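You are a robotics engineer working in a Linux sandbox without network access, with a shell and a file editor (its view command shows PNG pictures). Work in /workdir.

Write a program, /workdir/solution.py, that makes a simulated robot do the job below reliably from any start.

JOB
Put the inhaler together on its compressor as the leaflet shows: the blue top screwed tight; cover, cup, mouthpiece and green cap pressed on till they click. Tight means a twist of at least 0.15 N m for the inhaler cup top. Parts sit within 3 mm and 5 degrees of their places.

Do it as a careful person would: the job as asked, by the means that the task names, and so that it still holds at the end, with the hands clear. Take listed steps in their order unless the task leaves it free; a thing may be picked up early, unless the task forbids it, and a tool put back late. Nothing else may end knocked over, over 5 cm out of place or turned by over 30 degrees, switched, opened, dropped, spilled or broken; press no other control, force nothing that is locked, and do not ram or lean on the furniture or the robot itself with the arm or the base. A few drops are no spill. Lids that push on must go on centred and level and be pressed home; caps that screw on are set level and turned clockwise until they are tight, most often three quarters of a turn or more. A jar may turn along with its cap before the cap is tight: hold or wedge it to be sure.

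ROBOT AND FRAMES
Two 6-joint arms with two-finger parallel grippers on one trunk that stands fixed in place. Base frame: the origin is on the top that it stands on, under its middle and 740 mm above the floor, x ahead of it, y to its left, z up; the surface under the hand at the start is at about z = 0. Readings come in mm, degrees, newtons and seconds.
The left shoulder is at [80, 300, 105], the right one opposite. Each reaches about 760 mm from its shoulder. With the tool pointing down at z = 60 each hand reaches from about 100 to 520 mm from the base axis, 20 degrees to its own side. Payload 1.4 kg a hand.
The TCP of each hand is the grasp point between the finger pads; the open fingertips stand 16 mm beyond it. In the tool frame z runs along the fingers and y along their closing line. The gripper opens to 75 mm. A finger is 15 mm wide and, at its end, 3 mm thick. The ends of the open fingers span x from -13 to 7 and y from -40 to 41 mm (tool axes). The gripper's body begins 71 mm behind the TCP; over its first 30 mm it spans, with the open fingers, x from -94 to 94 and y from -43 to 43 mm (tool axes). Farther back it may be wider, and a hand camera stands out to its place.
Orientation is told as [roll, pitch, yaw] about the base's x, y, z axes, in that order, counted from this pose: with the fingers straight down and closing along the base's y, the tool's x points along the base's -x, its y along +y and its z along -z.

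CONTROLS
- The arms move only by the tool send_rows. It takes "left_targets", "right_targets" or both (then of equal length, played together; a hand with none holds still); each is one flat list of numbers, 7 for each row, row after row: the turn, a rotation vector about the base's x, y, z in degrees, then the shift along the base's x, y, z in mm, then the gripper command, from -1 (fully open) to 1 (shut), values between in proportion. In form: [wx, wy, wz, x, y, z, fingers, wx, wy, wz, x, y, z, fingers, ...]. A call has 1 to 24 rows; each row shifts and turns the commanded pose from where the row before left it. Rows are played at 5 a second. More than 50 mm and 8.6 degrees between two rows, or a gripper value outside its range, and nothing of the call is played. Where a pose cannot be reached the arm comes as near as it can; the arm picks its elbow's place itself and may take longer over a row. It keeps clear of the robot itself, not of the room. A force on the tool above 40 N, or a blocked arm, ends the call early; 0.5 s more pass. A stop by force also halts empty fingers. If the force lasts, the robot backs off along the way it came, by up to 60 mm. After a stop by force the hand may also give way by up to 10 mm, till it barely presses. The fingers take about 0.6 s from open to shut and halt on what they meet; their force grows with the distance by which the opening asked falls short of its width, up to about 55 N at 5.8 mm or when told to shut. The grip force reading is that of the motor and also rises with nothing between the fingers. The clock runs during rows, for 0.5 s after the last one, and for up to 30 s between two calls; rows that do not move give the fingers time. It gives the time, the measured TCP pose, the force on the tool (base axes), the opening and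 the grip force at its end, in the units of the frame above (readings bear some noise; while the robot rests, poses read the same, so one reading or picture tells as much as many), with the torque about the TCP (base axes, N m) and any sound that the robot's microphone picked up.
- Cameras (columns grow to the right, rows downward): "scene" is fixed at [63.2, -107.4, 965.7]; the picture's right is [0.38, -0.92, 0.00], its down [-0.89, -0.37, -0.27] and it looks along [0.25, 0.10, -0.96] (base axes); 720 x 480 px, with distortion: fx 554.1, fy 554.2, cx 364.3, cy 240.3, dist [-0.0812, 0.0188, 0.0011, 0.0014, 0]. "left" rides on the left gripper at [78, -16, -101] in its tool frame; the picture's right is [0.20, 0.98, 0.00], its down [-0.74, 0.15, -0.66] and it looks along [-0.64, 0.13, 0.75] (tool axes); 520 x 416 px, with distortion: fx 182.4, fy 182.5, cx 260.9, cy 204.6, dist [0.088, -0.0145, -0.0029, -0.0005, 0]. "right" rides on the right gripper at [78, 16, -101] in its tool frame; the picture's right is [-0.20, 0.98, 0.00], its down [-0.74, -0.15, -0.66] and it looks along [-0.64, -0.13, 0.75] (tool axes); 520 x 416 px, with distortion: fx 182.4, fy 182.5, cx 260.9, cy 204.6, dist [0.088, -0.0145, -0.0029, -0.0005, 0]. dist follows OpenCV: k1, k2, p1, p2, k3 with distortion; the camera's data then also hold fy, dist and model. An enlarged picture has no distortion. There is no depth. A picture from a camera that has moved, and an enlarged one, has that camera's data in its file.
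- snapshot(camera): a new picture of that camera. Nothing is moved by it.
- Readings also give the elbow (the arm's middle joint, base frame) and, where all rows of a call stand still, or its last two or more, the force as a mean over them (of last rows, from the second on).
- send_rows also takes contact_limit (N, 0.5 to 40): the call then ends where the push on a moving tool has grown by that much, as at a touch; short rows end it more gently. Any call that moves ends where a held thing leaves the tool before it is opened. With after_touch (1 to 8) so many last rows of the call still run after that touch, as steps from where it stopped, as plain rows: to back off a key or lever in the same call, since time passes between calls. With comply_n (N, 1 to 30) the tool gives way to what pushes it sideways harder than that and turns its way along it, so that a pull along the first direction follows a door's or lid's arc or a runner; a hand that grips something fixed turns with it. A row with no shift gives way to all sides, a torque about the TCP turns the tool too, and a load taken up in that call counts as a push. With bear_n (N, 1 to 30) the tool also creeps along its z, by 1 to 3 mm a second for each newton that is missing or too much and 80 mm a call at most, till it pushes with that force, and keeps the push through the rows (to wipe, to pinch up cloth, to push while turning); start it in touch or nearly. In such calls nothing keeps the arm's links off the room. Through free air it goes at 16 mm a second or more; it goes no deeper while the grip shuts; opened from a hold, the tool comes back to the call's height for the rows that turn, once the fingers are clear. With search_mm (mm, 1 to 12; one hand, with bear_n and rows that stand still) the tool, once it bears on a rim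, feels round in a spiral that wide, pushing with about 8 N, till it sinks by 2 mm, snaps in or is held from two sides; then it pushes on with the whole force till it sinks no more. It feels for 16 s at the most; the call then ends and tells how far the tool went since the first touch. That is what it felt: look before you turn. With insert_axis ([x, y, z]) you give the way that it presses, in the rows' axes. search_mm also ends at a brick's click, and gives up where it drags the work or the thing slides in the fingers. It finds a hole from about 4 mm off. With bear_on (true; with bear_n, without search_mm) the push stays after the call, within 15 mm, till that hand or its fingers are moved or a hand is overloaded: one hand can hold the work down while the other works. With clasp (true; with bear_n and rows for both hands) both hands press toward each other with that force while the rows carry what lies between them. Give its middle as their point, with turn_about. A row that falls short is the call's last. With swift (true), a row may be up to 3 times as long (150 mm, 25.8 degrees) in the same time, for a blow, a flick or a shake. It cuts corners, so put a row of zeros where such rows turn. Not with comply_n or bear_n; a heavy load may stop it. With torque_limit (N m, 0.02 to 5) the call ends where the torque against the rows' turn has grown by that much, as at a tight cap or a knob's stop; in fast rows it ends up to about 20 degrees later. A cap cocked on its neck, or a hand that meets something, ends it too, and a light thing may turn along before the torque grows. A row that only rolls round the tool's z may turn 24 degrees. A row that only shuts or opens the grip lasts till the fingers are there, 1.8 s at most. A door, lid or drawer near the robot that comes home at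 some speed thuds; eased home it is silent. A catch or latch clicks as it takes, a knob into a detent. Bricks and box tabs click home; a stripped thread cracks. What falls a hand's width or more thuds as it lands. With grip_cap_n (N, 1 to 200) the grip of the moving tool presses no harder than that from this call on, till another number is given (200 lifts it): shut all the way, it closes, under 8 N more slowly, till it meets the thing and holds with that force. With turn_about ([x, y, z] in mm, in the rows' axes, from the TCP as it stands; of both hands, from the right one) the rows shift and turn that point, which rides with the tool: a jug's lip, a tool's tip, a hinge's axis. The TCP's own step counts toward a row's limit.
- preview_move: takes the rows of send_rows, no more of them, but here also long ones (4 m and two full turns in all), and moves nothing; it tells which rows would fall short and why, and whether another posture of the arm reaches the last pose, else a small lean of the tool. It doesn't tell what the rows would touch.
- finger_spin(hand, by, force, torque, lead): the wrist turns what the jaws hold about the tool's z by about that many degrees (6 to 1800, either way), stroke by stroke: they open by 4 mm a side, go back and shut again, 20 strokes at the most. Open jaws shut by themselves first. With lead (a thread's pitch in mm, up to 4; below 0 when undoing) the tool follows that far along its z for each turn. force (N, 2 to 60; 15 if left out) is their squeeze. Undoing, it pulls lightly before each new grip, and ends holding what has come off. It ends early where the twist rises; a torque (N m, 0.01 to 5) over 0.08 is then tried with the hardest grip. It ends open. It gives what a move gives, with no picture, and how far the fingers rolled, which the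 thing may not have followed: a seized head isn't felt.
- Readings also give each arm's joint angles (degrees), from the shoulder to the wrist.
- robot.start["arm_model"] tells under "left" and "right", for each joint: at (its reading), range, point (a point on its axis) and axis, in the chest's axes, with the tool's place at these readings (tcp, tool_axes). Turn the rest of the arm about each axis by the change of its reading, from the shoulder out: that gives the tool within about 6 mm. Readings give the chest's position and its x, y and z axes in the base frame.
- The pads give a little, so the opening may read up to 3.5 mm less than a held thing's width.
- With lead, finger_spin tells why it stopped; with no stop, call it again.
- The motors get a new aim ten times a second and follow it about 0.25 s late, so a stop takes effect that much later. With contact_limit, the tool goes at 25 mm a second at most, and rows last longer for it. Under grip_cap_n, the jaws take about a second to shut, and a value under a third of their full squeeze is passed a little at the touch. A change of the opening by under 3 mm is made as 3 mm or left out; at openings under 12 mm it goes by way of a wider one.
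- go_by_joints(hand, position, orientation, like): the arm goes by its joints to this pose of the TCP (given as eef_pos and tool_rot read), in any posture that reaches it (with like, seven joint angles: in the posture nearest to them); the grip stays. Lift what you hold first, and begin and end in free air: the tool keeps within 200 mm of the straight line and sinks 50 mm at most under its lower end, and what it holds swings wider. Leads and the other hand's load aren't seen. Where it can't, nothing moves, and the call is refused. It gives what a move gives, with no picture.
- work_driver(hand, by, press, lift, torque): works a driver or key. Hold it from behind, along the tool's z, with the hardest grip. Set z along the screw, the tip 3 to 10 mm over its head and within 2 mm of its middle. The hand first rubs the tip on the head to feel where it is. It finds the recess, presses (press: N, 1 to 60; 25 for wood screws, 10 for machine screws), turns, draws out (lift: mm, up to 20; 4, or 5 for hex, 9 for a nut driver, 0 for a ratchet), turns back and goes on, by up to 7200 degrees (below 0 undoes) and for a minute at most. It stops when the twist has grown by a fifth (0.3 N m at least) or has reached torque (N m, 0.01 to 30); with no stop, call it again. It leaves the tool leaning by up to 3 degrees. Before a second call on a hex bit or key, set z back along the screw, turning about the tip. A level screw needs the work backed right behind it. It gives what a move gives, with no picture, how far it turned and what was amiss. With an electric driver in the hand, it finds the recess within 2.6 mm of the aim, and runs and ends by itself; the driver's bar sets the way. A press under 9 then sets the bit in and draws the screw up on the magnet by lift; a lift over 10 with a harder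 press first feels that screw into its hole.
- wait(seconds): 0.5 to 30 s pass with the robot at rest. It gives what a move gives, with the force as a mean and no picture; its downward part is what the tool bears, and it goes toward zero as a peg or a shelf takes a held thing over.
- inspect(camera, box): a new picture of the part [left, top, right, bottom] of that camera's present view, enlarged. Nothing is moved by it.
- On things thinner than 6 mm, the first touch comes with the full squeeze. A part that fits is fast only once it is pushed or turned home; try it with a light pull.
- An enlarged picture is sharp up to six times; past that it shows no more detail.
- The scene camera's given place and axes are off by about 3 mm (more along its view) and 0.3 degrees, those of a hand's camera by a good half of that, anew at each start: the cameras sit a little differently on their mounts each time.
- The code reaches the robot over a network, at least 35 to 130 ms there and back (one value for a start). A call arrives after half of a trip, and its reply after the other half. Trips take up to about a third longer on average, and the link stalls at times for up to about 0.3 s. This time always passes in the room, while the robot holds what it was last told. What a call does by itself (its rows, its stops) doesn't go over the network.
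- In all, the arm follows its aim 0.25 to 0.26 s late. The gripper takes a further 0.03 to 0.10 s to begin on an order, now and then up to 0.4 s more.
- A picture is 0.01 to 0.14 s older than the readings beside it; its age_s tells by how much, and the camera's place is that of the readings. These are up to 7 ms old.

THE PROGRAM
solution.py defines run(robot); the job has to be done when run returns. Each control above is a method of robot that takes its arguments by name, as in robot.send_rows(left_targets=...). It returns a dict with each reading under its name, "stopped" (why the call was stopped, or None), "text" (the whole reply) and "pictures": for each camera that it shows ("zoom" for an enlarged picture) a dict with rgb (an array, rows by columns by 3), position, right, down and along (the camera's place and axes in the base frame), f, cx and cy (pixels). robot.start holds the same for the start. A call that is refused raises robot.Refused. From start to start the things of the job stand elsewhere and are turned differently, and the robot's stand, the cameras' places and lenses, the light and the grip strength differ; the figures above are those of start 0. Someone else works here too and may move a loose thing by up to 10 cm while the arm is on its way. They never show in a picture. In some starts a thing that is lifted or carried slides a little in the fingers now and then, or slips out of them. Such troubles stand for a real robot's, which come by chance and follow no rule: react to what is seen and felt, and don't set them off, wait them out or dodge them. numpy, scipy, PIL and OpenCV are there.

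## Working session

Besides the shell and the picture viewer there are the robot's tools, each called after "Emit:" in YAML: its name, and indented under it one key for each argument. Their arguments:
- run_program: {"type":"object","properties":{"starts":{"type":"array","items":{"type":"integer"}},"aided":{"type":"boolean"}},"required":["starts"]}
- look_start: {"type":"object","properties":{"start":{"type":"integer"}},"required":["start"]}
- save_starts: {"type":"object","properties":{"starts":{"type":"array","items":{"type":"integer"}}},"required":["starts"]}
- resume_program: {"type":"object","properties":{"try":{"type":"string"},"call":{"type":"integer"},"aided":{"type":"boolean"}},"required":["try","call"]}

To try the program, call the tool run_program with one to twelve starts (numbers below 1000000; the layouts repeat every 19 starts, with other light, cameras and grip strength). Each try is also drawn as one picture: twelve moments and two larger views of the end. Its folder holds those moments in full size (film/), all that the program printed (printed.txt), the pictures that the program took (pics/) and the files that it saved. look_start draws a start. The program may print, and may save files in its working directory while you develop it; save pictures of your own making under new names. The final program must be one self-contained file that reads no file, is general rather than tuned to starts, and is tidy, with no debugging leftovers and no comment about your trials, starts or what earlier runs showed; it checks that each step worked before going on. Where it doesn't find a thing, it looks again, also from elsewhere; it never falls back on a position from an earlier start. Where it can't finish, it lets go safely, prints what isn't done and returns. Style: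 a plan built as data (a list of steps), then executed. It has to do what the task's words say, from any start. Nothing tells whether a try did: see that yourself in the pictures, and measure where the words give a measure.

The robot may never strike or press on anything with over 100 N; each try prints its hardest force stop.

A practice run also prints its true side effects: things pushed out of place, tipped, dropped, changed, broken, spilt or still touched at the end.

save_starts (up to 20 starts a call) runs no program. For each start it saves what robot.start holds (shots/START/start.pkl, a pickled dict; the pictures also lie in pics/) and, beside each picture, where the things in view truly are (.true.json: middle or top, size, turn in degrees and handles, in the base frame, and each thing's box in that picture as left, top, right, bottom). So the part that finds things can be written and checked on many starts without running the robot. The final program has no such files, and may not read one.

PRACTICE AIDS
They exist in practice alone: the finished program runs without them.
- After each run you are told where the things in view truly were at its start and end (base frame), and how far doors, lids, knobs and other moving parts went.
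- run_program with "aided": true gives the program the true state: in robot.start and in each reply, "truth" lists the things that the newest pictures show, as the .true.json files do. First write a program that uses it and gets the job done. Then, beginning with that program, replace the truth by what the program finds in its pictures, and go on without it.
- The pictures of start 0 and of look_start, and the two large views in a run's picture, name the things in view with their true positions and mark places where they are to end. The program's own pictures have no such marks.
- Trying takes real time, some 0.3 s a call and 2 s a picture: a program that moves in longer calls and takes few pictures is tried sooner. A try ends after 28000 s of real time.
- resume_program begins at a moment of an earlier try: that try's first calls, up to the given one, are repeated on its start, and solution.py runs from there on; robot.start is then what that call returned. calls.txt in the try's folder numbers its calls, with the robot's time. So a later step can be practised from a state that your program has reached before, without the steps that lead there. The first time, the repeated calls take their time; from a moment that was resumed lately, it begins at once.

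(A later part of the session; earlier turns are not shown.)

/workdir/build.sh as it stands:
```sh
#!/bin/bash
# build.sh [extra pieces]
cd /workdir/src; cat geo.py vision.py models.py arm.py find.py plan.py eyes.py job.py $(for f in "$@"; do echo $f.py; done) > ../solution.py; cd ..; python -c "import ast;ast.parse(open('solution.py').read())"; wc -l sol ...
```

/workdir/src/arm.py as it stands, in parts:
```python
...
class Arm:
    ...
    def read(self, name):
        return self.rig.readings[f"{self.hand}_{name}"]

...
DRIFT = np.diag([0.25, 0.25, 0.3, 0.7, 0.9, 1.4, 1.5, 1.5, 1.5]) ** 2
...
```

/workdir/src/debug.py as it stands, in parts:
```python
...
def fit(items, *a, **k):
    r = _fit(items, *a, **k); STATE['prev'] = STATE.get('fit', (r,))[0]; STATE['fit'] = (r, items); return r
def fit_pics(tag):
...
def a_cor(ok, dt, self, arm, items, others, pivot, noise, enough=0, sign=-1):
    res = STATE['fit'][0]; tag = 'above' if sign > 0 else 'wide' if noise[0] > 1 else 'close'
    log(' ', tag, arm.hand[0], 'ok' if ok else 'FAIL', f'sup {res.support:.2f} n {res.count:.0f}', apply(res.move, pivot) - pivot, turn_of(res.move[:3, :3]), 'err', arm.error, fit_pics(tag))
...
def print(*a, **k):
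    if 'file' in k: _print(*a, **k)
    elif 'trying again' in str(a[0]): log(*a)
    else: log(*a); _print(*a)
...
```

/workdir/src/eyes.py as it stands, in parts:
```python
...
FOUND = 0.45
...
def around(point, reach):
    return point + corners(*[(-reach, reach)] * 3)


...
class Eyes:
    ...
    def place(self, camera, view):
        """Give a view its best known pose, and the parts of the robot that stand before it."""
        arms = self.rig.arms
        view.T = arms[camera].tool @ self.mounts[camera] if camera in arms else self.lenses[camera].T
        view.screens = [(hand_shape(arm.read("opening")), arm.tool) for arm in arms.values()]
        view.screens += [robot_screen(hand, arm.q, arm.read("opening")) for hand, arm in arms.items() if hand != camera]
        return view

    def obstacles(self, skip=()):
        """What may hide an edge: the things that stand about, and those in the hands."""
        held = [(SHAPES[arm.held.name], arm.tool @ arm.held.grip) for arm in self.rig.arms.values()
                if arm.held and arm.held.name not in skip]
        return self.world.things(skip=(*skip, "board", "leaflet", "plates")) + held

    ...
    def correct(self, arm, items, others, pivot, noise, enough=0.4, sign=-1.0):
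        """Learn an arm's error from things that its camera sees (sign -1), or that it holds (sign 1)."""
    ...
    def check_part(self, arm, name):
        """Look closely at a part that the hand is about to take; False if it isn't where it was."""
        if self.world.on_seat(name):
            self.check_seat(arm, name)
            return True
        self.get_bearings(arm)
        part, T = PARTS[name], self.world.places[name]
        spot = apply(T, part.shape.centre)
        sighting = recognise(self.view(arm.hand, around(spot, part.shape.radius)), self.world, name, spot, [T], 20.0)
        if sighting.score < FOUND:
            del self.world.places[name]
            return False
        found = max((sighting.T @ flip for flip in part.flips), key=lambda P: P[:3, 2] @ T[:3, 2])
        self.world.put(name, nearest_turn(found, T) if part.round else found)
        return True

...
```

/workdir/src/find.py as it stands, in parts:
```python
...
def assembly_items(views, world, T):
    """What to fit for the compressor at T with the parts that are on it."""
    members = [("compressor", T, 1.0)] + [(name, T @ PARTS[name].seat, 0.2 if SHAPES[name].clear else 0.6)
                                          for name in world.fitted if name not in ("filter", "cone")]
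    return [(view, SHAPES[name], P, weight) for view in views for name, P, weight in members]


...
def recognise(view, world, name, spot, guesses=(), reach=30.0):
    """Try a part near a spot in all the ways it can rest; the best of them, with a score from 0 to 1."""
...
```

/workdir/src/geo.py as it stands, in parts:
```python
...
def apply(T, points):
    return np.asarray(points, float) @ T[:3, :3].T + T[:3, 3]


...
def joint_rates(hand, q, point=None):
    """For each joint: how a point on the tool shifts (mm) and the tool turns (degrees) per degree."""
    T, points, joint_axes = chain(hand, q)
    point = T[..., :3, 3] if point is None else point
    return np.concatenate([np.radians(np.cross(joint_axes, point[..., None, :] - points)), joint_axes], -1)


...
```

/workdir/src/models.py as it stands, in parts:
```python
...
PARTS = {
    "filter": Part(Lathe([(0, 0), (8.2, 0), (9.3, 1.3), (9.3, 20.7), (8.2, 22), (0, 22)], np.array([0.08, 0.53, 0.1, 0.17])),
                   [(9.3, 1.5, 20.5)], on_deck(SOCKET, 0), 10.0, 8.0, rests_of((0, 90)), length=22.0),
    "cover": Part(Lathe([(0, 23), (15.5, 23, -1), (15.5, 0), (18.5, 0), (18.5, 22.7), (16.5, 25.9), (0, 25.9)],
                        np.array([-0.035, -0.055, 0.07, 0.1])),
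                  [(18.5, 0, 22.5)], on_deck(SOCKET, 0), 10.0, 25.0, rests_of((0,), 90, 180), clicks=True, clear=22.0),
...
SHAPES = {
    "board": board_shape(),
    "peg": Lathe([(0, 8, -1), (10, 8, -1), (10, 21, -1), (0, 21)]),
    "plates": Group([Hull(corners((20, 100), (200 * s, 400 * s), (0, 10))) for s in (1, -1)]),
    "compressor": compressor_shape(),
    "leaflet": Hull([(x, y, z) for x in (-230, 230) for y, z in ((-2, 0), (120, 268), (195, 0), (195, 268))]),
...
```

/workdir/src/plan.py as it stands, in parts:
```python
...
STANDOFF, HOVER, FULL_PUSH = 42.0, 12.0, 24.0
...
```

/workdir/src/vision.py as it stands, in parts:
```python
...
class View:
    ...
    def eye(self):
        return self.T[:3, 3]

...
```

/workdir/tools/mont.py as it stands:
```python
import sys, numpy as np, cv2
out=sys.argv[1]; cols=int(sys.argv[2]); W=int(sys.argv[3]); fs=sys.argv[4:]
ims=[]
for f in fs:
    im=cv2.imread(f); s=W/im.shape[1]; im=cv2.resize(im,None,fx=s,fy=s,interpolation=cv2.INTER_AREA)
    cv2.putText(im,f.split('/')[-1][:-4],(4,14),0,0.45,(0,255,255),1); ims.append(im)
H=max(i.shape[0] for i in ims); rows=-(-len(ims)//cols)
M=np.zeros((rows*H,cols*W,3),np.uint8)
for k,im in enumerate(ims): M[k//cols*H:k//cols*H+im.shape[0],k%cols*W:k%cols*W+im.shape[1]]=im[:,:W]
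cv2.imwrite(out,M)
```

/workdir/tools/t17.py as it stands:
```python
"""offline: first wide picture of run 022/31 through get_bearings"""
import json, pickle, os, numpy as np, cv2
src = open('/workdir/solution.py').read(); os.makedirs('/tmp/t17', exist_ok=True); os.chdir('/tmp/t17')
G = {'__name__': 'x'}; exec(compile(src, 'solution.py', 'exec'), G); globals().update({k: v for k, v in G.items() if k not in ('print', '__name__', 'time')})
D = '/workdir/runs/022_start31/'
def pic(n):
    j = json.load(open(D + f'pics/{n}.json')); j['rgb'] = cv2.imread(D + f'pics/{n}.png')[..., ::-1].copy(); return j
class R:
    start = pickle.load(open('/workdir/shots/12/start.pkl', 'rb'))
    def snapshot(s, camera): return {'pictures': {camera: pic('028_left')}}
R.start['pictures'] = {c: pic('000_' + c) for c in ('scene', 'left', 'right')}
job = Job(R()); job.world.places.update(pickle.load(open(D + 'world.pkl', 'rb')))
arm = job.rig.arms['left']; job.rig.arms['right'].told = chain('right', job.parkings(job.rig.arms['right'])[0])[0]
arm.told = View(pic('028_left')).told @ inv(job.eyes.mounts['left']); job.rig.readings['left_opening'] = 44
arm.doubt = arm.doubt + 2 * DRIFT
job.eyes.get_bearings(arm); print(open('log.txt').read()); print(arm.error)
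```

View /tmp/t17/ov001.jpg

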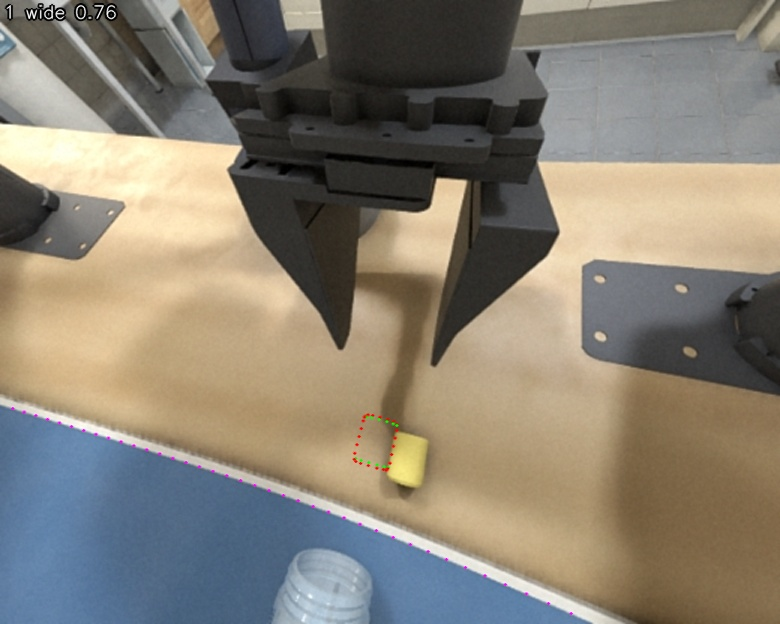

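```bash
cd /workdir && cat >> tools/t17.py <<'EOF'
# staged
arm.error[:] = 0; arm.doubt = np.diag([1.0, 0.7, 0.9, 2.0, 2.3, 2.8, 4.0, 4.0, 2.0]) ** 2 + 2 * DRIFT
eyes, world = job.eyes, job.world
view = eyes.view('left'); pivot = apply(arm.tool, (0, 0, STANDOFF))
loose = [n for n in ('board', *PARTS) if n in world.places and n != 'cup']
items = [(view, SHAPES[n], world.places[n], 1.0 if n == 'board' else 0.5) for n in loose] + assembly_items([view], world, world.places['compressor'])
others = eyes.obstacles(skip=(*loose, 'compressor'))
eyes.correct(arm, items[:1], others, pivot, (1.2, .3)); eyes.place('left', view)
rates = np.vstack([joint_rates(arm.hand, arm.q, pivot), np.eye(3, 6)]).T; print(np.sqrt(np.diag(rates @ arm.doubt @ rates.T)))
eyes.correct(arm, items, others, pivot, (1.2, .3)); eyes.place('left', view)
eyes.correct(arm, items, others, pivot, (1.2, .3))
print(open('log.txt').read())
EOF
python tools/t17.py | tail -7
```

```text
[ 1.1 -0.4 -1.2 -2.3 -3.9  2.4 -6.9 -1.6  1.3]
[ 2.2 12.9  5.4  2.3  1.3  0.7]
[   0.0]   wide l ok sup 0.76 n 52 [20.6  1.7  9.9] [ 1.4 -4.8 -2.1] err [ 1.1 -0.4 -1.2 -2.3 -3.9  2.4 -6.9 -1.6  1.3] ov001
[   0.0]   wide l ok sup 0.95 n 37 [20.3 -1.6 10.5] [ 0.8 -4.8 -2.2] err [ 0.4  0.   0.1 -0.4 -4.8  2.6 -3.5  0.1 -0.4] ov002
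[   0.0]   wide l ok sup 0.76 n 52 [ 0.5  4.4 -0.3] [ 0.7 -0.1  0.1] err [ 1.2 -0.3 -1.2 -2.3 -3.6  2.5 -7.2 -2.2  1.2] ov003
[   0.0]   wide l ok sup 0.90 n 57 [-0.1 -0.4 -2. ] [ 0.   0.2 -0.1] err [ 1.2 -0.4 -1.4 -2.1 -3.4  2.6 -7.8 -2.1  1.6] ov004
```

```bash
cd /tmp/t17 && python /workdir/tools/mont.py m.jpg 3 520 ov002.jpg ov003.jpg ov004.jpg
```

```text
(no output)
```

View /tmp/t17/m.jpg

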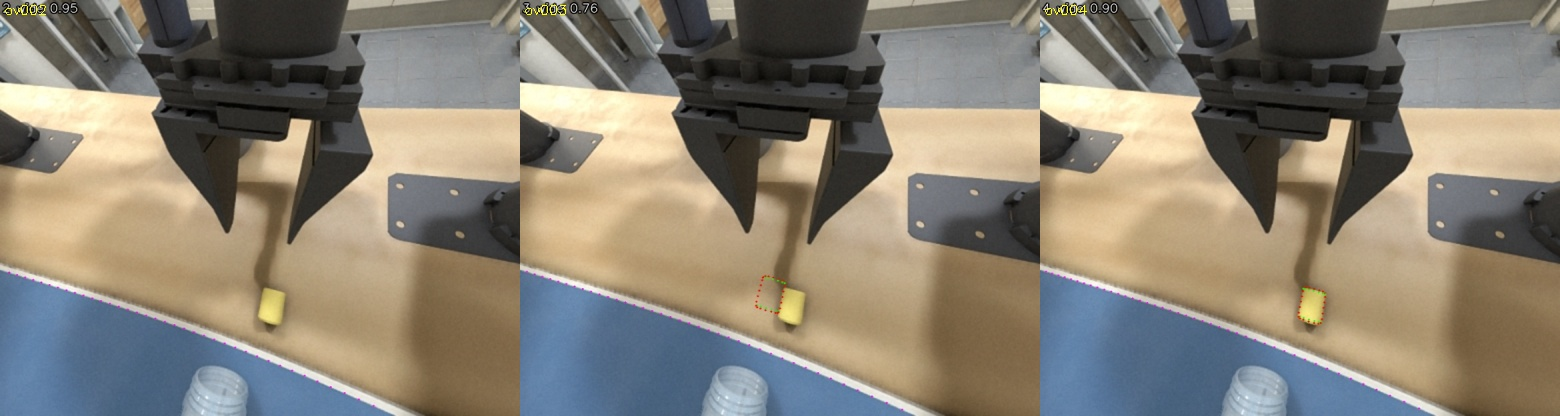

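```bash
cd /workdir && python - <<'EOF'
def sub(path, old, new, count=1):
    s = open(path).read()
    assert s.count(old) >= 1, (path, old)
    assert count != 1 or s.count(old) == 1, (path, old, s.count(old))
    open(path, 'w').write(s.replace(old, new))
E='src/eyes.py'; D='src/debug.py'
sub(E, '''        sighting = recognise(self.view(arm.hand, around(spot, part.shape.radius)), self.world, name, spot, [T], 20.0)
        if sighting.score < FOUND:
            del self.world.places[name]
            return False
''', '''        for reach in (0.0, 25.0):
            view = self.view(arm.hand, around(spot, part.shape.radius + reach))
            sighting = recognise(view, self.world, name, spot, [T], 20.0 + reach)
            if sighting.score > FOUND:
                break
        else:
            del self.world.places[name]
            return False
''')
sub(D, "STATE['fit'] = (r, items); return r", "STATE['fit'] = (r, items); STATE['fits'] = [f for f in STATE['fits'] if f[1] is items] + [(r, items)]; return r")
sub(D, "    res = STATE['fit'][0]; tag = 'above'", "    STATE['fit'] = max(STATE['fits'], key=lambda f: f[0].evidence); STATE['fits'] = []\n    res = STATE['fit'][0]; tag = 'above'")
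EOF
./build.sh debug; python tools/t17.py | head -2; python tools/fake.py 4 | tail -2
```

```text
2305 solution.py
[   0.0]   wide l ok sup 0.90 n 57 [24.2 18.9  0.7] [ 4.5 -4.  -1.3] err [ 1.1 -0.4 -1.2 -2.3 -3.9  2.4 -6.9 -1.6  1.3] ov001

The inhaler is put together.
layout 4: 464 s, 206 calls, real 34 s
```

Emit:
run_program:
  starts: [30,31,22,26,32,33,34,35,36,37,39,44]
  aided: true

```text
start 30: the program ran to its end; ended at 980 s after 541 calls; force stops 0; side effects: none; picture: runs/023_start30/film.png
truly, at the start (base frame, mm): inhaler compressor middle [348.0, 175.0, 49.0], turned 83.0 degrees; felt air filter middle [208.0, 11.0, 19.0], turned -2.0 degrees; mist jet cone middle [406.0, 307.0, 31.0], turned 106.0 degrees; air filter cover middle [459.0, 340.0, 21.0], turned -66.0 degrees; inhaler medicine cup middle [262.0, -15.0, 27.0], turned 14.0 degrees; inhaler cup top middle [424.0, -209.0, 21.0], turned -44.0 degrees; inhaler mouthpiece middle [364.0, -89.0, 20.0], turned -22.0 degrees; air valve cap middle [251.0, 373.0, 15.0], turned 35.0 degrees; blue work board middle [339.0, 110.0, 11.0], turned -90.0 degrees; inhaler leaflet middle [616.0, -21.0, 133.0], turned -90.0 degrees
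truly, at the end (base frame, mm): inhaler compressor middle [349.0, 175.0, 49.0], turned 82.0 degrees; mist jet cone middle [354.0, 215.0, 115.0], turned 114.0 degrees; air filter cover middle [343.0, 130.0, 89.0], turned -104.0 degrees; inhaler medicine cup middle [354.0, 215.0, 100.0], turned 82.0 degrees; inhaler cup top middle [354.0, 215.0, 136.0], turned -7.0 degrees; inhaler mouthpiece middle [372.0, 212.0, 164.0], turned 82.0 degrees; air valve cap middle [354.0, 215.0, 185.0], turned 12.0 degrees
truly, parts that move: left sliding door slides from 0 (shut) to 519 (open) mm: 519 at the start, 519 to 519 on the way, 519 at the end
The inhaler is put together.

start 31: the program ran to its end; ended at 1135 s after 613 calls; force stops 0; side effects: nb valve is still touched; picture: runs/023_start31/film.png
truly, at the start (base frame, mm): inhaler compressor middle [397.0, -21.0, 49.0], turned 84.0 degrees; felt air filter middle [174.0, 116.0, 9.0], turned 92.0 degrees; mist jet cone middle [362.0, 125.0, 31.0], turned 47.0 degrees; air filter cover middle [263.0, 172.0, 21.0], turned 176.0 degrees; inhaler medicine cup middle [244.0, 95.0, 27.0], turned -170.0 degrees; inhaler cup top middle [335.0, -232.0, 29.0], turned -36.0 degrees; inhaler mouthpiece middle [427.0, -171.0, 20.0], turned -130.0 degrees; air valve cap middle [216.0, 283.0, 12.0], turned 136.0 degrees; blue work board middle [339.0, 10.0, 11.0], turned -90.0 degrees; inhaler leaflet middle [612.0, -60.0, 133.0], turned -89.0 degrees
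truly, at the end (base frame, mm): inhaler compressor middle [397.0, -21.0, 49.0], turned 84.0 degrees; mist jet cone middle [401.0, 20.0, 115.0], turned 101.0 degrees; air filter cover middle [392.0, -66.0, 89.0], turned 127.0 degrees; inhaler medicine cup middle [401.0, 19.0, 100.0], turned 101.0 degrees; inhaler cup top middle [401.0, 19.0, 136.0], turned 5.0 degrees; inhaler mouthpiece middle [419.0, 18.0, 164.0], turned 85.0 degrees; air valve cap middle [148.0, -473.0, 137.0], turned -5.0 degrees
truly, parts that move: left sliding door slides from 0 (shut) to 519 (open) mm: 519 at the start, 519 to 519 on the way, 519 at the end
Stopped: the cap could not be fitted.
Not fitted: cap

start 22: the program ran to its end; ended at 869 s after 509 calls; force stops 0; side effects: none; picture: runs/023_start22/film.png
truly, at the start (base frame, mm): inhaler compressor middle [339.0, -90.0, 49.0], turned -90.0 degrees; felt air filter middle [226.0, 105.0, 19.0], turned -16.0 degrees; mist jet cone middle [437.0, -48.0, 31.0], turned 152.0 degrees; air filter cover middle [225.0, -162.0, 21.0], turned -70.0 degrees; inhaler medicine cup middle [216.0, -48.0, 27.0], turned -64.0 degrees; inhaler cup top middle [437.0, -353.0, 29.0], turned 173.0 degrees; inhaler mouthpiece middle [442.0, -280.0, 20.0], turned 113.0 degrees; air valve cap middle [116.0, 164.0, 7.0], turned 158.0 degrees; blue work board middle [339.0, -90.0, 11.0], turned -90.0 degrees; inhaler leaflet middle [602.0, -31.0, 133.0], turned -88.0 degrees
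truly, at the end (base frame, mm): inhaler compressor middle [339.0, -90.0, 49.0], turned -90.0 degrees; mist jet cone middle [339.0, -130.0, 115.0], turned -166.0 degrees; air filter cover middle [339.0, -44.0, 89.0], turned -55.0 degrees; inhaler medicine cup middle [339.0, -130.0, 100.0], turned -167.0 degrees; inhaler cup top middle [339.0, -130.0, 136.0], turned -83.0 degrees; inhaler mouthpiece middle [321.0, -130.0, 164.0], turned -91.0 degrees; air valve cap middle [339.0, -130.0, 185.0], turned 38.0 degrees; blue work board middle [339.0, -90.0, 11.0], turned -90.0 degrees
truly, parts that move: left sliding door slides from 0 (shut) to 519 (open) mm: 519 at the start, 519 to 519 on the way, 519 at the end
The inhaler is put together.

start 26: the program ran to its end; ended at 931 s after 529 calls; force stops 0; side effects: none; picture: runs/023_start26/film.png
truly, at the start (base frame, mm): inhaler compressor middle [380.0, 41.0, 49.0], turned -86.0 degrees; felt air filter middle [126.0, 238.0, 9.0], turned -92.0 degrees; mist jet cone middle [306.0, 225.0, 31.0], turned 118.0 degrees; air filter cover middle [148.0, 170.0, 20.0], turned 169.0 degrees; inhaler medicine cup middle [196.0, -18.0, 27.0], turned 59.0 degrees; inhaler cup top middle [408.0, -240.0, 29.0], turned -66.0 degrees; inhaler mouthpiece middle [316.0, -135.0, 20.0], turned 53.0 degrees; air valve cap middle [157.0, 352.0, 7.0], turned 135.0 degrees; inhaler leaflet middle [561.0, 40.0, 133.0], turned -90.0 degrees; blue work board middle [289.0, 10.0, 11.0], turned -90.0 degrees
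truly, at the end (base frame, mm): inhaler compressor middle [379.0, 41.0, 49.0], turned -88.0 degrees; mist jet cone middle [380.0, 1.0, 115.0], turned 135.0 degrees; air filter cover middle [377.0, 87.0, 89.0], turned 21.0 degrees; inhaler medicine cup middle [380.0, 1.0, 100.0], turned 152.0 degrees; inhaler cup top middle [380.0, 1.0, 136.0], turned 63.0 degrees; inhaler mouthpiece middle [362.0, 0.0, 164.0], turned -88.0 degrees; air valve cap middle [380.0, 1.0, 185.0], turned -87.0 degrees
truly, parts that move: left sliding door slides from 0 (shut) to 519 (open) mm: 519 at the start, 519 to 519 on the way, 519 at the end
The inhaler is put together.

start 32: the program ran to its end; ended at 1529 s after 756 calls; force stops 0; side effects: none; picture: runs/023_start32/film.png
truly, at the start (base frame, mm): inhaler compressor middle [342.0, -39.0, 49.0], turned 165.0 degrees; felt air filter middle [249.0, 111.0, 19.0], turned 105.0 degrees; mist jet cone middle [414.0, 177.0, 31.0], turned 75.0 degrees; air filter cover middle [422.0, 251.0, 21.0], turned 93.0 degrees; inhaler medicine cup middle [207.0, 36.0, 27.0], turned 169.0 degrees; inhaler cup top middle [444.0, -220.0, 29.0], turned 136.0 degrees; inhaler mouthpiece middle [353.0, -188.0, 20.0], turned -137.0 degrees; air valve cap middle [283.0, 332.0, 7.0], turned -147.0 degrees; blue work board middle [339.0, 13.0, 11.0], turned -90.0 degrees; inhaler leaflet middle [621.0, 44.0, 133.0], turned -90.0 degrees
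truly, at the end (base frame, mm): inhaler compressor middle [343.0, -37.0, 49.0], turned 162.0 degrees; mist jet cone middle [304.0, -25.0, 115.0], turned 72.0 degrees; air filter cover middle [386.0, -51.0, 89.0], turned 102.0 degrees; inhaler medicine cup middle [305.0, -25.0, 100.0], turned 33.0 degrees; inhaler cup top middle [305.0, -25.0, 136.0], turned 133.0 degrees; inhaler mouthpiece middle [310.0, -7.0, 164.0], turned 163.0 degrees; air valve cap middle [304.0, -25.0, 185.0], turned 107.0 degrees
truly, parts that move: left sliding door slides from 0 (shut) to 519 (open) mm: 519 at the start, 519 to 519 on the way, 519 at the end
The inhaler is put together.

start 33: the program ran to its end; ended at 941 s after 548 calls; force stops 0; side effects: none; picture: runs/023_start33/film.png
truly, at the start (base frame, mm): inhaler compressor middle [368.0, 50.0, 49.0], turned -97.0 degrees; felt air filter middle [176.0, -127.0, 9.0], turned 91.0 degrees; mist jet cone middle [436.0, -68.0, 31.0], turned -176.0 degrees; air filter cover middle [223.0, 113.0, 21.0], turned 154.0 degrees; inhaler medicine cup middle [288.0, -231.0, 27.0], turned 64.0 degrees; inhaler cup top middle [453.0, -264.0, 29.0], turned 7.0 degrees; inhaler mouthpiece middle [354.0, -147.0, 20.0], turned -66.0 degrees; air valve cap middle [244.0, 215.0, 15.0], turned 124.0 degrees; blue work board middle [339.0, -28.0, 11.0], turned -91.0 degrees; inhaler leaflet middle [619.0, -37.0, 133.0], turned -91.0 degrees
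truly, at the end (base frame, mm): inhaler compressor middle [367.0, 50.0, 49.0], turned -98.0 degrees; air filter cover middle [373.0, 95.0, 89.0], turned -110.0 degrees; inhaler medicine cup middle [361.0, 10.0, 100.0], turned -174.0 degrees; inhaler cup top middle [361.0, 10.0, 136.0], turned 22.0 degrees; inhaler mouthpiece middle [343.0, 13.0, 164.0], turned -100.0 degrees; air valve cap middle [361.0, 10.0, 185.0], turned 116.0 degrees
truly, parts that move: left sliding door slides from 0 (shut) to 519 (open) mm: 519 at the start, 519 to 519 on the way, 519 at the end
The inhaler is put together.

start 34: the program ran to its end; ended at 1145 s after 639 calls; force stops 0; side effects: none; picture: runs/023_start34/film.png
truly, at the start (base frame, mm): inhaler compressor middle [339.0, 60.0, 49.0], turned -90.0 degrees; felt air filter middle [183.0, 216.0, 9.0], turned -84.0 degrees; mist jet cone middle [428.0, 108.0, 31.0], turned -74.0 degrees; air filter cover middle [404.0, 318.0, 21.0], turned -65.0 degrees; inhaler medicine cup middle [265.0, -142.0, 27.0], turned -9.0 degrees; inhaler cup top middle [477.0, -253.0, 21.0], turned -64.0 degrees; inhaler mouthpiece middle [366.0, -129.0, 20.0], turned 23.0 degrees; air valve cap middle [233.0, 316.0, 15.0], turned -73.0 degrees; blue work board middle [339.0, 60.0, 11.0], turned -90.0 degrees; inhaler leaflet middle [588.0, 40.0, 133.0], turned -90.0 degrees
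truly, at the end (base frame, mm): inhaler compressor middle [338.0, 60.0, 49.0], turned -91.0 degrees; mist jet cone middle [337.0, 21.0, 115.0], turned 45.0 degrees; air filter cover middle [339.0, 106.0, 89.0], turned -97.0 degrees; inhaler medicine cup middle [338.0, 20.0, 100.0], turned -142.0 degrees; inhaler cup top middle [338.0, 20.0, 136.0], turned 9.0 degrees; inhaler mouthpiece middle [319.0, 20.0, 164.0], turned -91.0 degrees; air valve cap middle [338.0, 20.0, 185.0], turned -134.0 degrees
truly, parts that move: left sliding door slides from 0 (shut) to 519 (open) mm: 519 at the start, 519 to 519 on the way, 519 at the end
The inhaler is put together.

start 35: the program ran to its end; ended at 948 s after 726 calls; force stops 0; side effects: none; picture: runs/023_start35/film.png
truly, at the start (base frame, mm): inhaler compressor middle [326.0, -112.0, 49.0], turned -92.0 degrees; felt air filter middle [238.0, -45.0, 19.0], turned 68.0 degrees; mist jet cone middle [414.0, 41.0, 31.0], turned 86.0 degrees; air filter cover middle [190.0, 112.0, 19.0], turned -84.0 degrees; inhaler medicine cup middle [242.0, -281.0, 27.0], turned 2.0 degrees; inhaler cup top middle [396.0, -401.0, 25.0], turned 101.0 degrees; inhaler mouthpiece middle [429.0, -38.0, 20.0], turned -69.0 degrees; air valve cap middle [170.0, 206.0, 7.0], turned -159.0 degrees; blue work board middle [326.0, -112.0, 11.0], turned -92.0 degrees; inhaler leaflet middle [605.0, -70.0, 133.0], turned -87.0 degrees
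truly, at the end (base frame, mm): inhaler compressor middle [326.0, -112.0, 49.0], turned -92.0 degrees; felt air filter middle [327.0, -66.0, 87.0], turned -159.0 degrees; mist jet cone middle [414.0, 41.0, 31.0], turned 86.0 degrees; air filter cover middle [101.0, 134.0, 13.0], turned -75.0 degrees; inhaler medicine cup middle [244.0, -284.0, 27.0], turned -53.0 degrees; inhaler cup top middle [396.0, -401.0, 25.0], turned 101.0 degrees; inhaler mouthpiece middle [429.0, -38.0, 20.0], turned -69.0 degrees; air valve cap middle [170.0, 206.0, 7.0], turned -159.0 degrees
Stopped: the cover could not be fitted.
Not fitted: cover, cup, cone, top, mouthpiece, cap

start 36: the program ran to its end; ended at 1133 s after 660 calls; force stops 0; side effects: none; picture: runs/023_start36/film.png
truly, at the start (base frame, mm): inhaler compressor middle [337.0, 4.0, 49.0], turned -92.0 degrees; felt air filter middle [250.0, 157.0, 19.0], turned -76.0 degrees; mist jet cone middle [465.0, -86.0, 31.0], turned 66.0 degrees; air filter cover middle [317.0, 132.0, 21.0], turned 61.0 degrees; inhaler medicine cup middle [249.0, -127.0, 27.0], turned 72.0 degrees; inhaler cup top middle [366.0, -256.0, 29.0], turned 167.0 degrees; inhaler mouthpiece middle [319.0, -164.0, 20.0], turned -153.0 degrees; air valve cap middle [229.0, 347.0, 7.0], turned -10.0 degrees; blue work board middle [337.0, 4.0, 11.0], turned -92.0 degrees; inhaler leaflet middle [612.0, -39.0, 133.0], turned -92.0 degrees
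truly, at the end (base frame, mm): inhaler compressor middle [336.0, 4.0, 49.0], turned -93.0 degrees; mist jet cone middle [334.0, -35.0, 115.0], turned -8.0 degrees; air filter cover middle [338.0, 50.0, 89.0], turned -46.0 degrees; inhaler medicine cup middle [334.0, -36.0, 100.0], turned -171.0 degrees; inhaler cup top middle [334.0, -36.0, 136.0], turned 164.0 degrees; inhaler mouthpiece middle [316.0, -35.0, 164.0], turned -92.0 degrees; air valve cap middle [334.0, -36.0, 185.0], turned 34.0 degrees
truly, parts that move: left sliding door slides from 0 (shut) to 519 (open) mm: 519 at the start, 519 to 519 on the way, 519 at the end
The inhaler is put together.

start 37: the program ran to its end; ended at 832 s after 547 calls; force stops 0; side effects: none; picture: runs/023_start37/film.png
truly, at the start (base frame, mm): inhaler compressor middle [366.0, 119.0, 49.0], turned 170.0 degrees; felt air filter middle [221.0, -3.0, 19.0], turned 57.0 degrees; mist jet cone middle [450.0, -122.0, 31.0], turned 92.0 degrees; air filter cover middle [205.0, 114.0, 21.0], turned -177.0 degrees; inhaler medicine cup middle [252.0, -210.0, 27.0], turned -42.0 degrees; inhaler cup top middle [329.0, -241.0, 26.0], turned -18.0 degrees; inhaler mouthpiece middle [337.0, -170.0, 20.0], turned 14.0 degrees; air valve cap middle [222.0, 280.0, 15.0], turned -96.0 degrees; blue work board middle [334.0, 37.0, 11.0], turned -90.0 degrees; inhaler leaflet middle [599.0, 14.0, 133.0], turned -90.0 degrees
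truly, at the end (base frame, mm): inhaler compressor middle [366.0, 119.0, 49.0], turned 170.0 degrees; mist jet cone middle [427.0, -37.0, 31.0], turned -173.0 degrees; air filter cover middle [411.0, 112.0, 89.0], turned -114.0 degrees; inhaler medicine cup middle [326.0, 126.0, 100.0], turned 167.0 degrees; inhaler cup top middle [328.0, -241.0, 26.0], turned -18.0 degrees; inhaler mouthpiece middle [337.0, -170.0, 21.0], turned 10.0 degrees; air valve cap middle [222.0, 280.0, 15.0], turned -96.0 degrees
truly, parts that move: left sliding door slides from 0 (shut) to 519 (open) mm: 519 at the start, 519 to 519 on the way, 519 at the end
Stopped: the cone could not be fitted.
Not fitted: cone, top, mouthpiece, cap

start 39: the program ran to its end; ended at 972 s after 569 calls; force stops 0; side effects: none; picture: runs/023_start39/film.png
truly, at the start (base frame, mm): inhaler compressor middle [385.0, -127.0, 49.0], turned -164.0 degrees; felt air filter middle [301.0, 12.0, 19.0], turned -45.0 degrees; mist jet cone middle [447.0, 13.0, 31.0], turned 7.0 degrees; air filter cover middle [229.0, 129.0, 21.0], turned -143.0 degrees; inhaler medicine cup middle [256.0, -292.0, 27.0], turned -2.0 degrees; inhaler cup top middle [446.0, -337.0, 29.0], turned -67.0 degrees; inhaler mouthpiece middle [374.0, -240.0, 20.0], turned 23.0 degrees; air valve cap middle [218.0, 202.0, 7.0], turned -61.0 degrees; blue work board middle [335.0, -103.0, 11.0], turned -92.0 degrees; inhaler leaflet middle [598.0, -125.0, 133.0], turned -91.0 degrees
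truly, at the end (base frame, mm): inhaler compressor middle [386.0, -127.0, 49.0], turned -164.0 degrees; mist jet cone middle [348.0, -138.0, 115.0], turned 8.0 degrees; air filter cover middle [430.0, -114.0, 89.0], turned 174.0 degrees; inhaler medicine cup middle [348.0, -138.0, 100.0], turned 155.0 degrees; inhaler cup top middle [348.0, -138.0, 136.0], turned -69.0 degrees; inhaler mouthpiece middle [342.0, -121.0, 164.0], turned -162.0 degrees; air valve cap middle [348.0, -138.0, 185.0], turned -149.0 degrees
truly, parts that move: left sliding door slides from 0 (shut) to 519 (open) mm: 519 at the start, 519 to 519 on the way, 519 at the end
The inhaler is put together.

start 44: the program ran to its end; ended at 1285 s after 722 calls; force stops 0; side effects: none; picture: runs/023_start44/film.png
truly, at the start (base frame, mm): inhaler compressor middle [339.0, 10.0, 49.0], turned -90.0 degrees; felt air filter middle [251.0, -25.0, 19.0], turned -106.0 degrees; mist jet cone middle [424.0, 168.0, 31.0], turned 46.0 degrees; air filter cover middle [290.0, 198.0, 21.0], turned 164.0 degrees; inhaler medicine cup middle [282.0, -222.0, 27.0], turned -120.0 degrees; inhaler cup top middle [454.0, -295.0, 21.0], turned 2.0 degrees; inhaler mouthpiece middle [445.0, 51.0, 20.0], turned -148.0 degrees; air valve cap middle [178.0, 313.0, 7.0], turned -108.0 degrees; blue work board middle [339.0, 10.0, 11.0], turned -90.0 degrees; inhaler leaflet middle [611.0, 37.0, 133.0], turned -89.0 degrees
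truly, at the end (base frame, mm): inhaler compressor middle [340.0, 10.0, 49.0], turned -90.0 degrees; air filter cover middle [340.0, 56.0, 89.0], turned 44.0 degrees; inhaler medicine cup middle [339.0, -30.0, 100.0], turned 153.0 degrees; inhaler cup top middle [339.0, -30.0, 136.0], turned 77.0 degrees; inhaler mouthpiece middle [321.0, -30.0, 164.0], turned -92.0 degrees; air valve cap middle [339.0, -31.0, 185.0], turned 10.0 degrees
truly, parts that move: left sliding door slides from 0 (shut) to 519 (open) mm: 519 at the start, 519 to 519 on the way, 519 at the end
The inhaler is put together.
```

```bash
cd /workdir; for s in 30 22 26 32 33 34 36 39 44; do echo "== $s"; grep -E "SETBACK|lost|pop|thud|CRASH" runs/023_start$s/log.txt | cut -c1-150; done
```

```text
== 30
[ 179.8] SETBACK the left arm fell short t: 179.0 | left_eef_pos: [300.2, 8.0, 81.9] | left_tool_rot: [-16.2, 24.3, 0.1] | left_contact_force: [-3.6, 
[ 188.0] SETBACK the left arm fell short t: 187.2 | left_eef_pos: [299.7, 6.0, 84.4] | left_tool_rot: [-18.1, 24.6, -0.8] | left_contact_force: [6.0, 
[ 623.7] SETBACK the left arm stopped: stopped in row 14 (left hand): the torque grew by the amount asked
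[ 878.7] SETBACK no way to take the cap to its place
== 22
[ 350.4] SETBACK the cone isn't on its seat
[ 621.2] SETBACK the right arm stopped: stopped in row 9 (right hand): the torque grew by the amount asked
== 26
[ 304.3] SETBACK the top isn't in the hand
[ 304.3]   lost top op 25.8 want 22.7 ov089 top true [411.0, -242.0, 29.0] yaw -51.0 tilt 0 z [8.0, 50.0]
[ 612.4] SETBACK the right arm stopped: stopped in row 13 (right hand): the torque grew by the amount asked
[ 628.6] SETBACK the right arm stopped: stopped in row 5 (right hand): the torque grew by the amount asked
== 32
[ 157.8] SETBACK the cover isn't on its seat
[ 631.9] SETBACK the left arm stopped: stopped in row 15 (left hand): the torque grew by the amount asked
[ 760.2] SETBACK the mouthpiece keeps eluding the hand
[ 891.6] SETBACK the mouthpiece keeps eluding the hand
[1021.9] SETBACK the mouthpiece keeps eluding the hand
[1145.7] SETBACK out of the left arm's reach
[1147.8] SETBACK out of the left arm's reach
[1217.3]    >> send_rows None thud
[1219.8] SETBACK the mouthpiece isn't on its seat
[1224.9] SETBACK out of the left arm's reach
== 33
[ 408.1] SETBACK the top has slid in the fingers
[ 678.4] SETBACK the right arm stopped: stopped in row 17 (right hand): the torque grew by the amount asked
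[ 863.9] SETBACK the compressor isn't where it was
== 34
[ 150.6] SETBACK the filter has slid in the fingers
[ 901.5] SETBACK the right arm stopped: stopped in row 14 (right hand): the torque grew by the amount asked
== 36
[ 265.2] SETBACK out of the left arm's reach
[ 267.2] SETBACK out of the left arm's reach
[ 298.7] SETBACK the cone has slid in the fingers
[ 337.4] SETBACK the cone has slid in the fingers
[ 742.5] SETBACK the left arm stopped: stopped in row 18 (left hand): the torque grew by the amount asked
[ 769.0] SETBACK the left arm stopped: stopped in row 8 (left hand): the torque grew by the amount asked
[ 821.3] SETBACK the right arm stopped: stopped in row 7 (right hand): the held thing left the tool
[ 824.7] SETBACK the mouthpiece isn't in the hand
[ 824.7]   lost mouthpiece op 0.0 want 28.9 ov156 mouthpiece true [325.0, -177.0, 21.0] yaw -156.0 tilt 90 z [2.0, 39.0]
== 39
[ 623.9] SETBACK the right arm stopped: stopped in row 20 (right hand): the torque grew by the amount asked
[ 737.9] SETBACK the right arm stopped: stopped in row 17 (right hand): the held thing left the tool
[ 800.2] SETBACK the right arm stopped: stopped in row 6 (right hand): the held thing left the tool
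== 44
[ 228.3] SETBACK the cup has slid in the fingers
[ 777.0] SETBACK the right arm stopped: stopped in row 4 (right hand): the torque grew by the amount asked
[ 837.1] SETBACK the left arm stopped: stopped in row 7 (left hand): the held thing left the tool
[ 839.1] SETBACK the mouthpiece isn't in the hand
[ 839.1]   lost mouthpiece op 0.0 want 28.9 ov150 mouthpiece true [445.0, 44.0, 20.0] yaw -148.0 tilt 90 z [2.0, 38.0]
[ 886.1] SETBACK the mouthpiece has slid in the fingers
```

```bash
cd /workdir && awk '/DONE mouthpiece/{f=1} f' runs/023_start31/log.txt | cut -c1-230 | head -70
```

```text
[ 985.1] DONE mouthpiece real 1299
[ 985.1] plan cap right final w 28.8 alpha 60 h 14 q [ 75  56  49  37  82 -11] [ 59  15  84  41 142  49] 3.5s
[ 995.6]   wide r ok sup 0.88 n 54 [-1.1  5.   5.7] [ 1.1  0.5 -0. ] err [-0.4  0.2  1.2  2.7 -0.1 -3.  10.5 -0.1 -2.9] ov189
[ 995.6]  recognise cap 0.64 [216.  279.3  13.1] tilt 23 dir 90 0.3s ov190 cap true [217.0, 284.0, 11.0] yaw 137.0 tilt 22 z [-2.0, 25.0]
[1011.7]   atpick [-0.2 -0.9 -3.9] F [ 1.2  3.9 -0.1]
[1016.9]   grip cap sup 0.54/0.52 n 106 [-0.6 -0.7  0.8] [ 0.7 -2.7 -0.9] op 28.0 22.6 ov191
[1016.9] SETBACK no way to take the cap to its place
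[1016.9] cap: no way to take the cap to its place; trying again
[1026.5] SETBACK no way to take the cap to its place
[1026.5] cap: no way to take the cap to its place; trying again
[1033.7] SETBACK no way to take the cap to its place
[1033.7] cap: no way to take the cap to its place; trying again
[1040.7] SETBACK no way to take the cap to its place
[1040.7] SETBACK no way to take the cap to its place
[1040.7] SETBACK no way to take the cap to its place
[1040.7] SETBACK no way to take the cap to its place
[1040.7] cap: no way to take the cap to its place; trying again
[1058.7] SETBACK no way to take the cap to its place
[1058.7] cap: no way to take the cap to its place; trying again
[1065.6] SETBACK no way to take the cap to its place
[1065.6] cap: no way to take the cap to its place; trying again
[1072.3] SETBACK no way to take the cap to its place
[1072.3] SETBACK no way to take the cap to its place
[1072.3] SETBACK no way to take the cap to its place
[1072.3] SETBACK no way to take the cap to its place
[1072.3] cap: no way to take the cap to its place; trying again
[1088.3] SETBACK no way to take the cap to its place
[1088.3] cap: no way to take the cap to its place; trying again
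[1095.0] SETBACK no way to take the cap to its place
[1095.0] cap: no way to take the cap to its place; trying again
[1101.5] SETBACK no way to take the cap to its place
[1101.5] SETBACK no way to take the cap to its place
[1101.5] SETBACK no way to take the cap to its place
[1101.5] SETBACK the cap could not be fitted
[1101.5] Stopped: the cap could not be fitted.
[1101.5] SETBACK no way to take the cap to its place
[1101.5] SETBACK no way to take the cap to its place
[1101.5] SETBACK no way to take the cap to its place
[1135.4] Not fitted: cap
```

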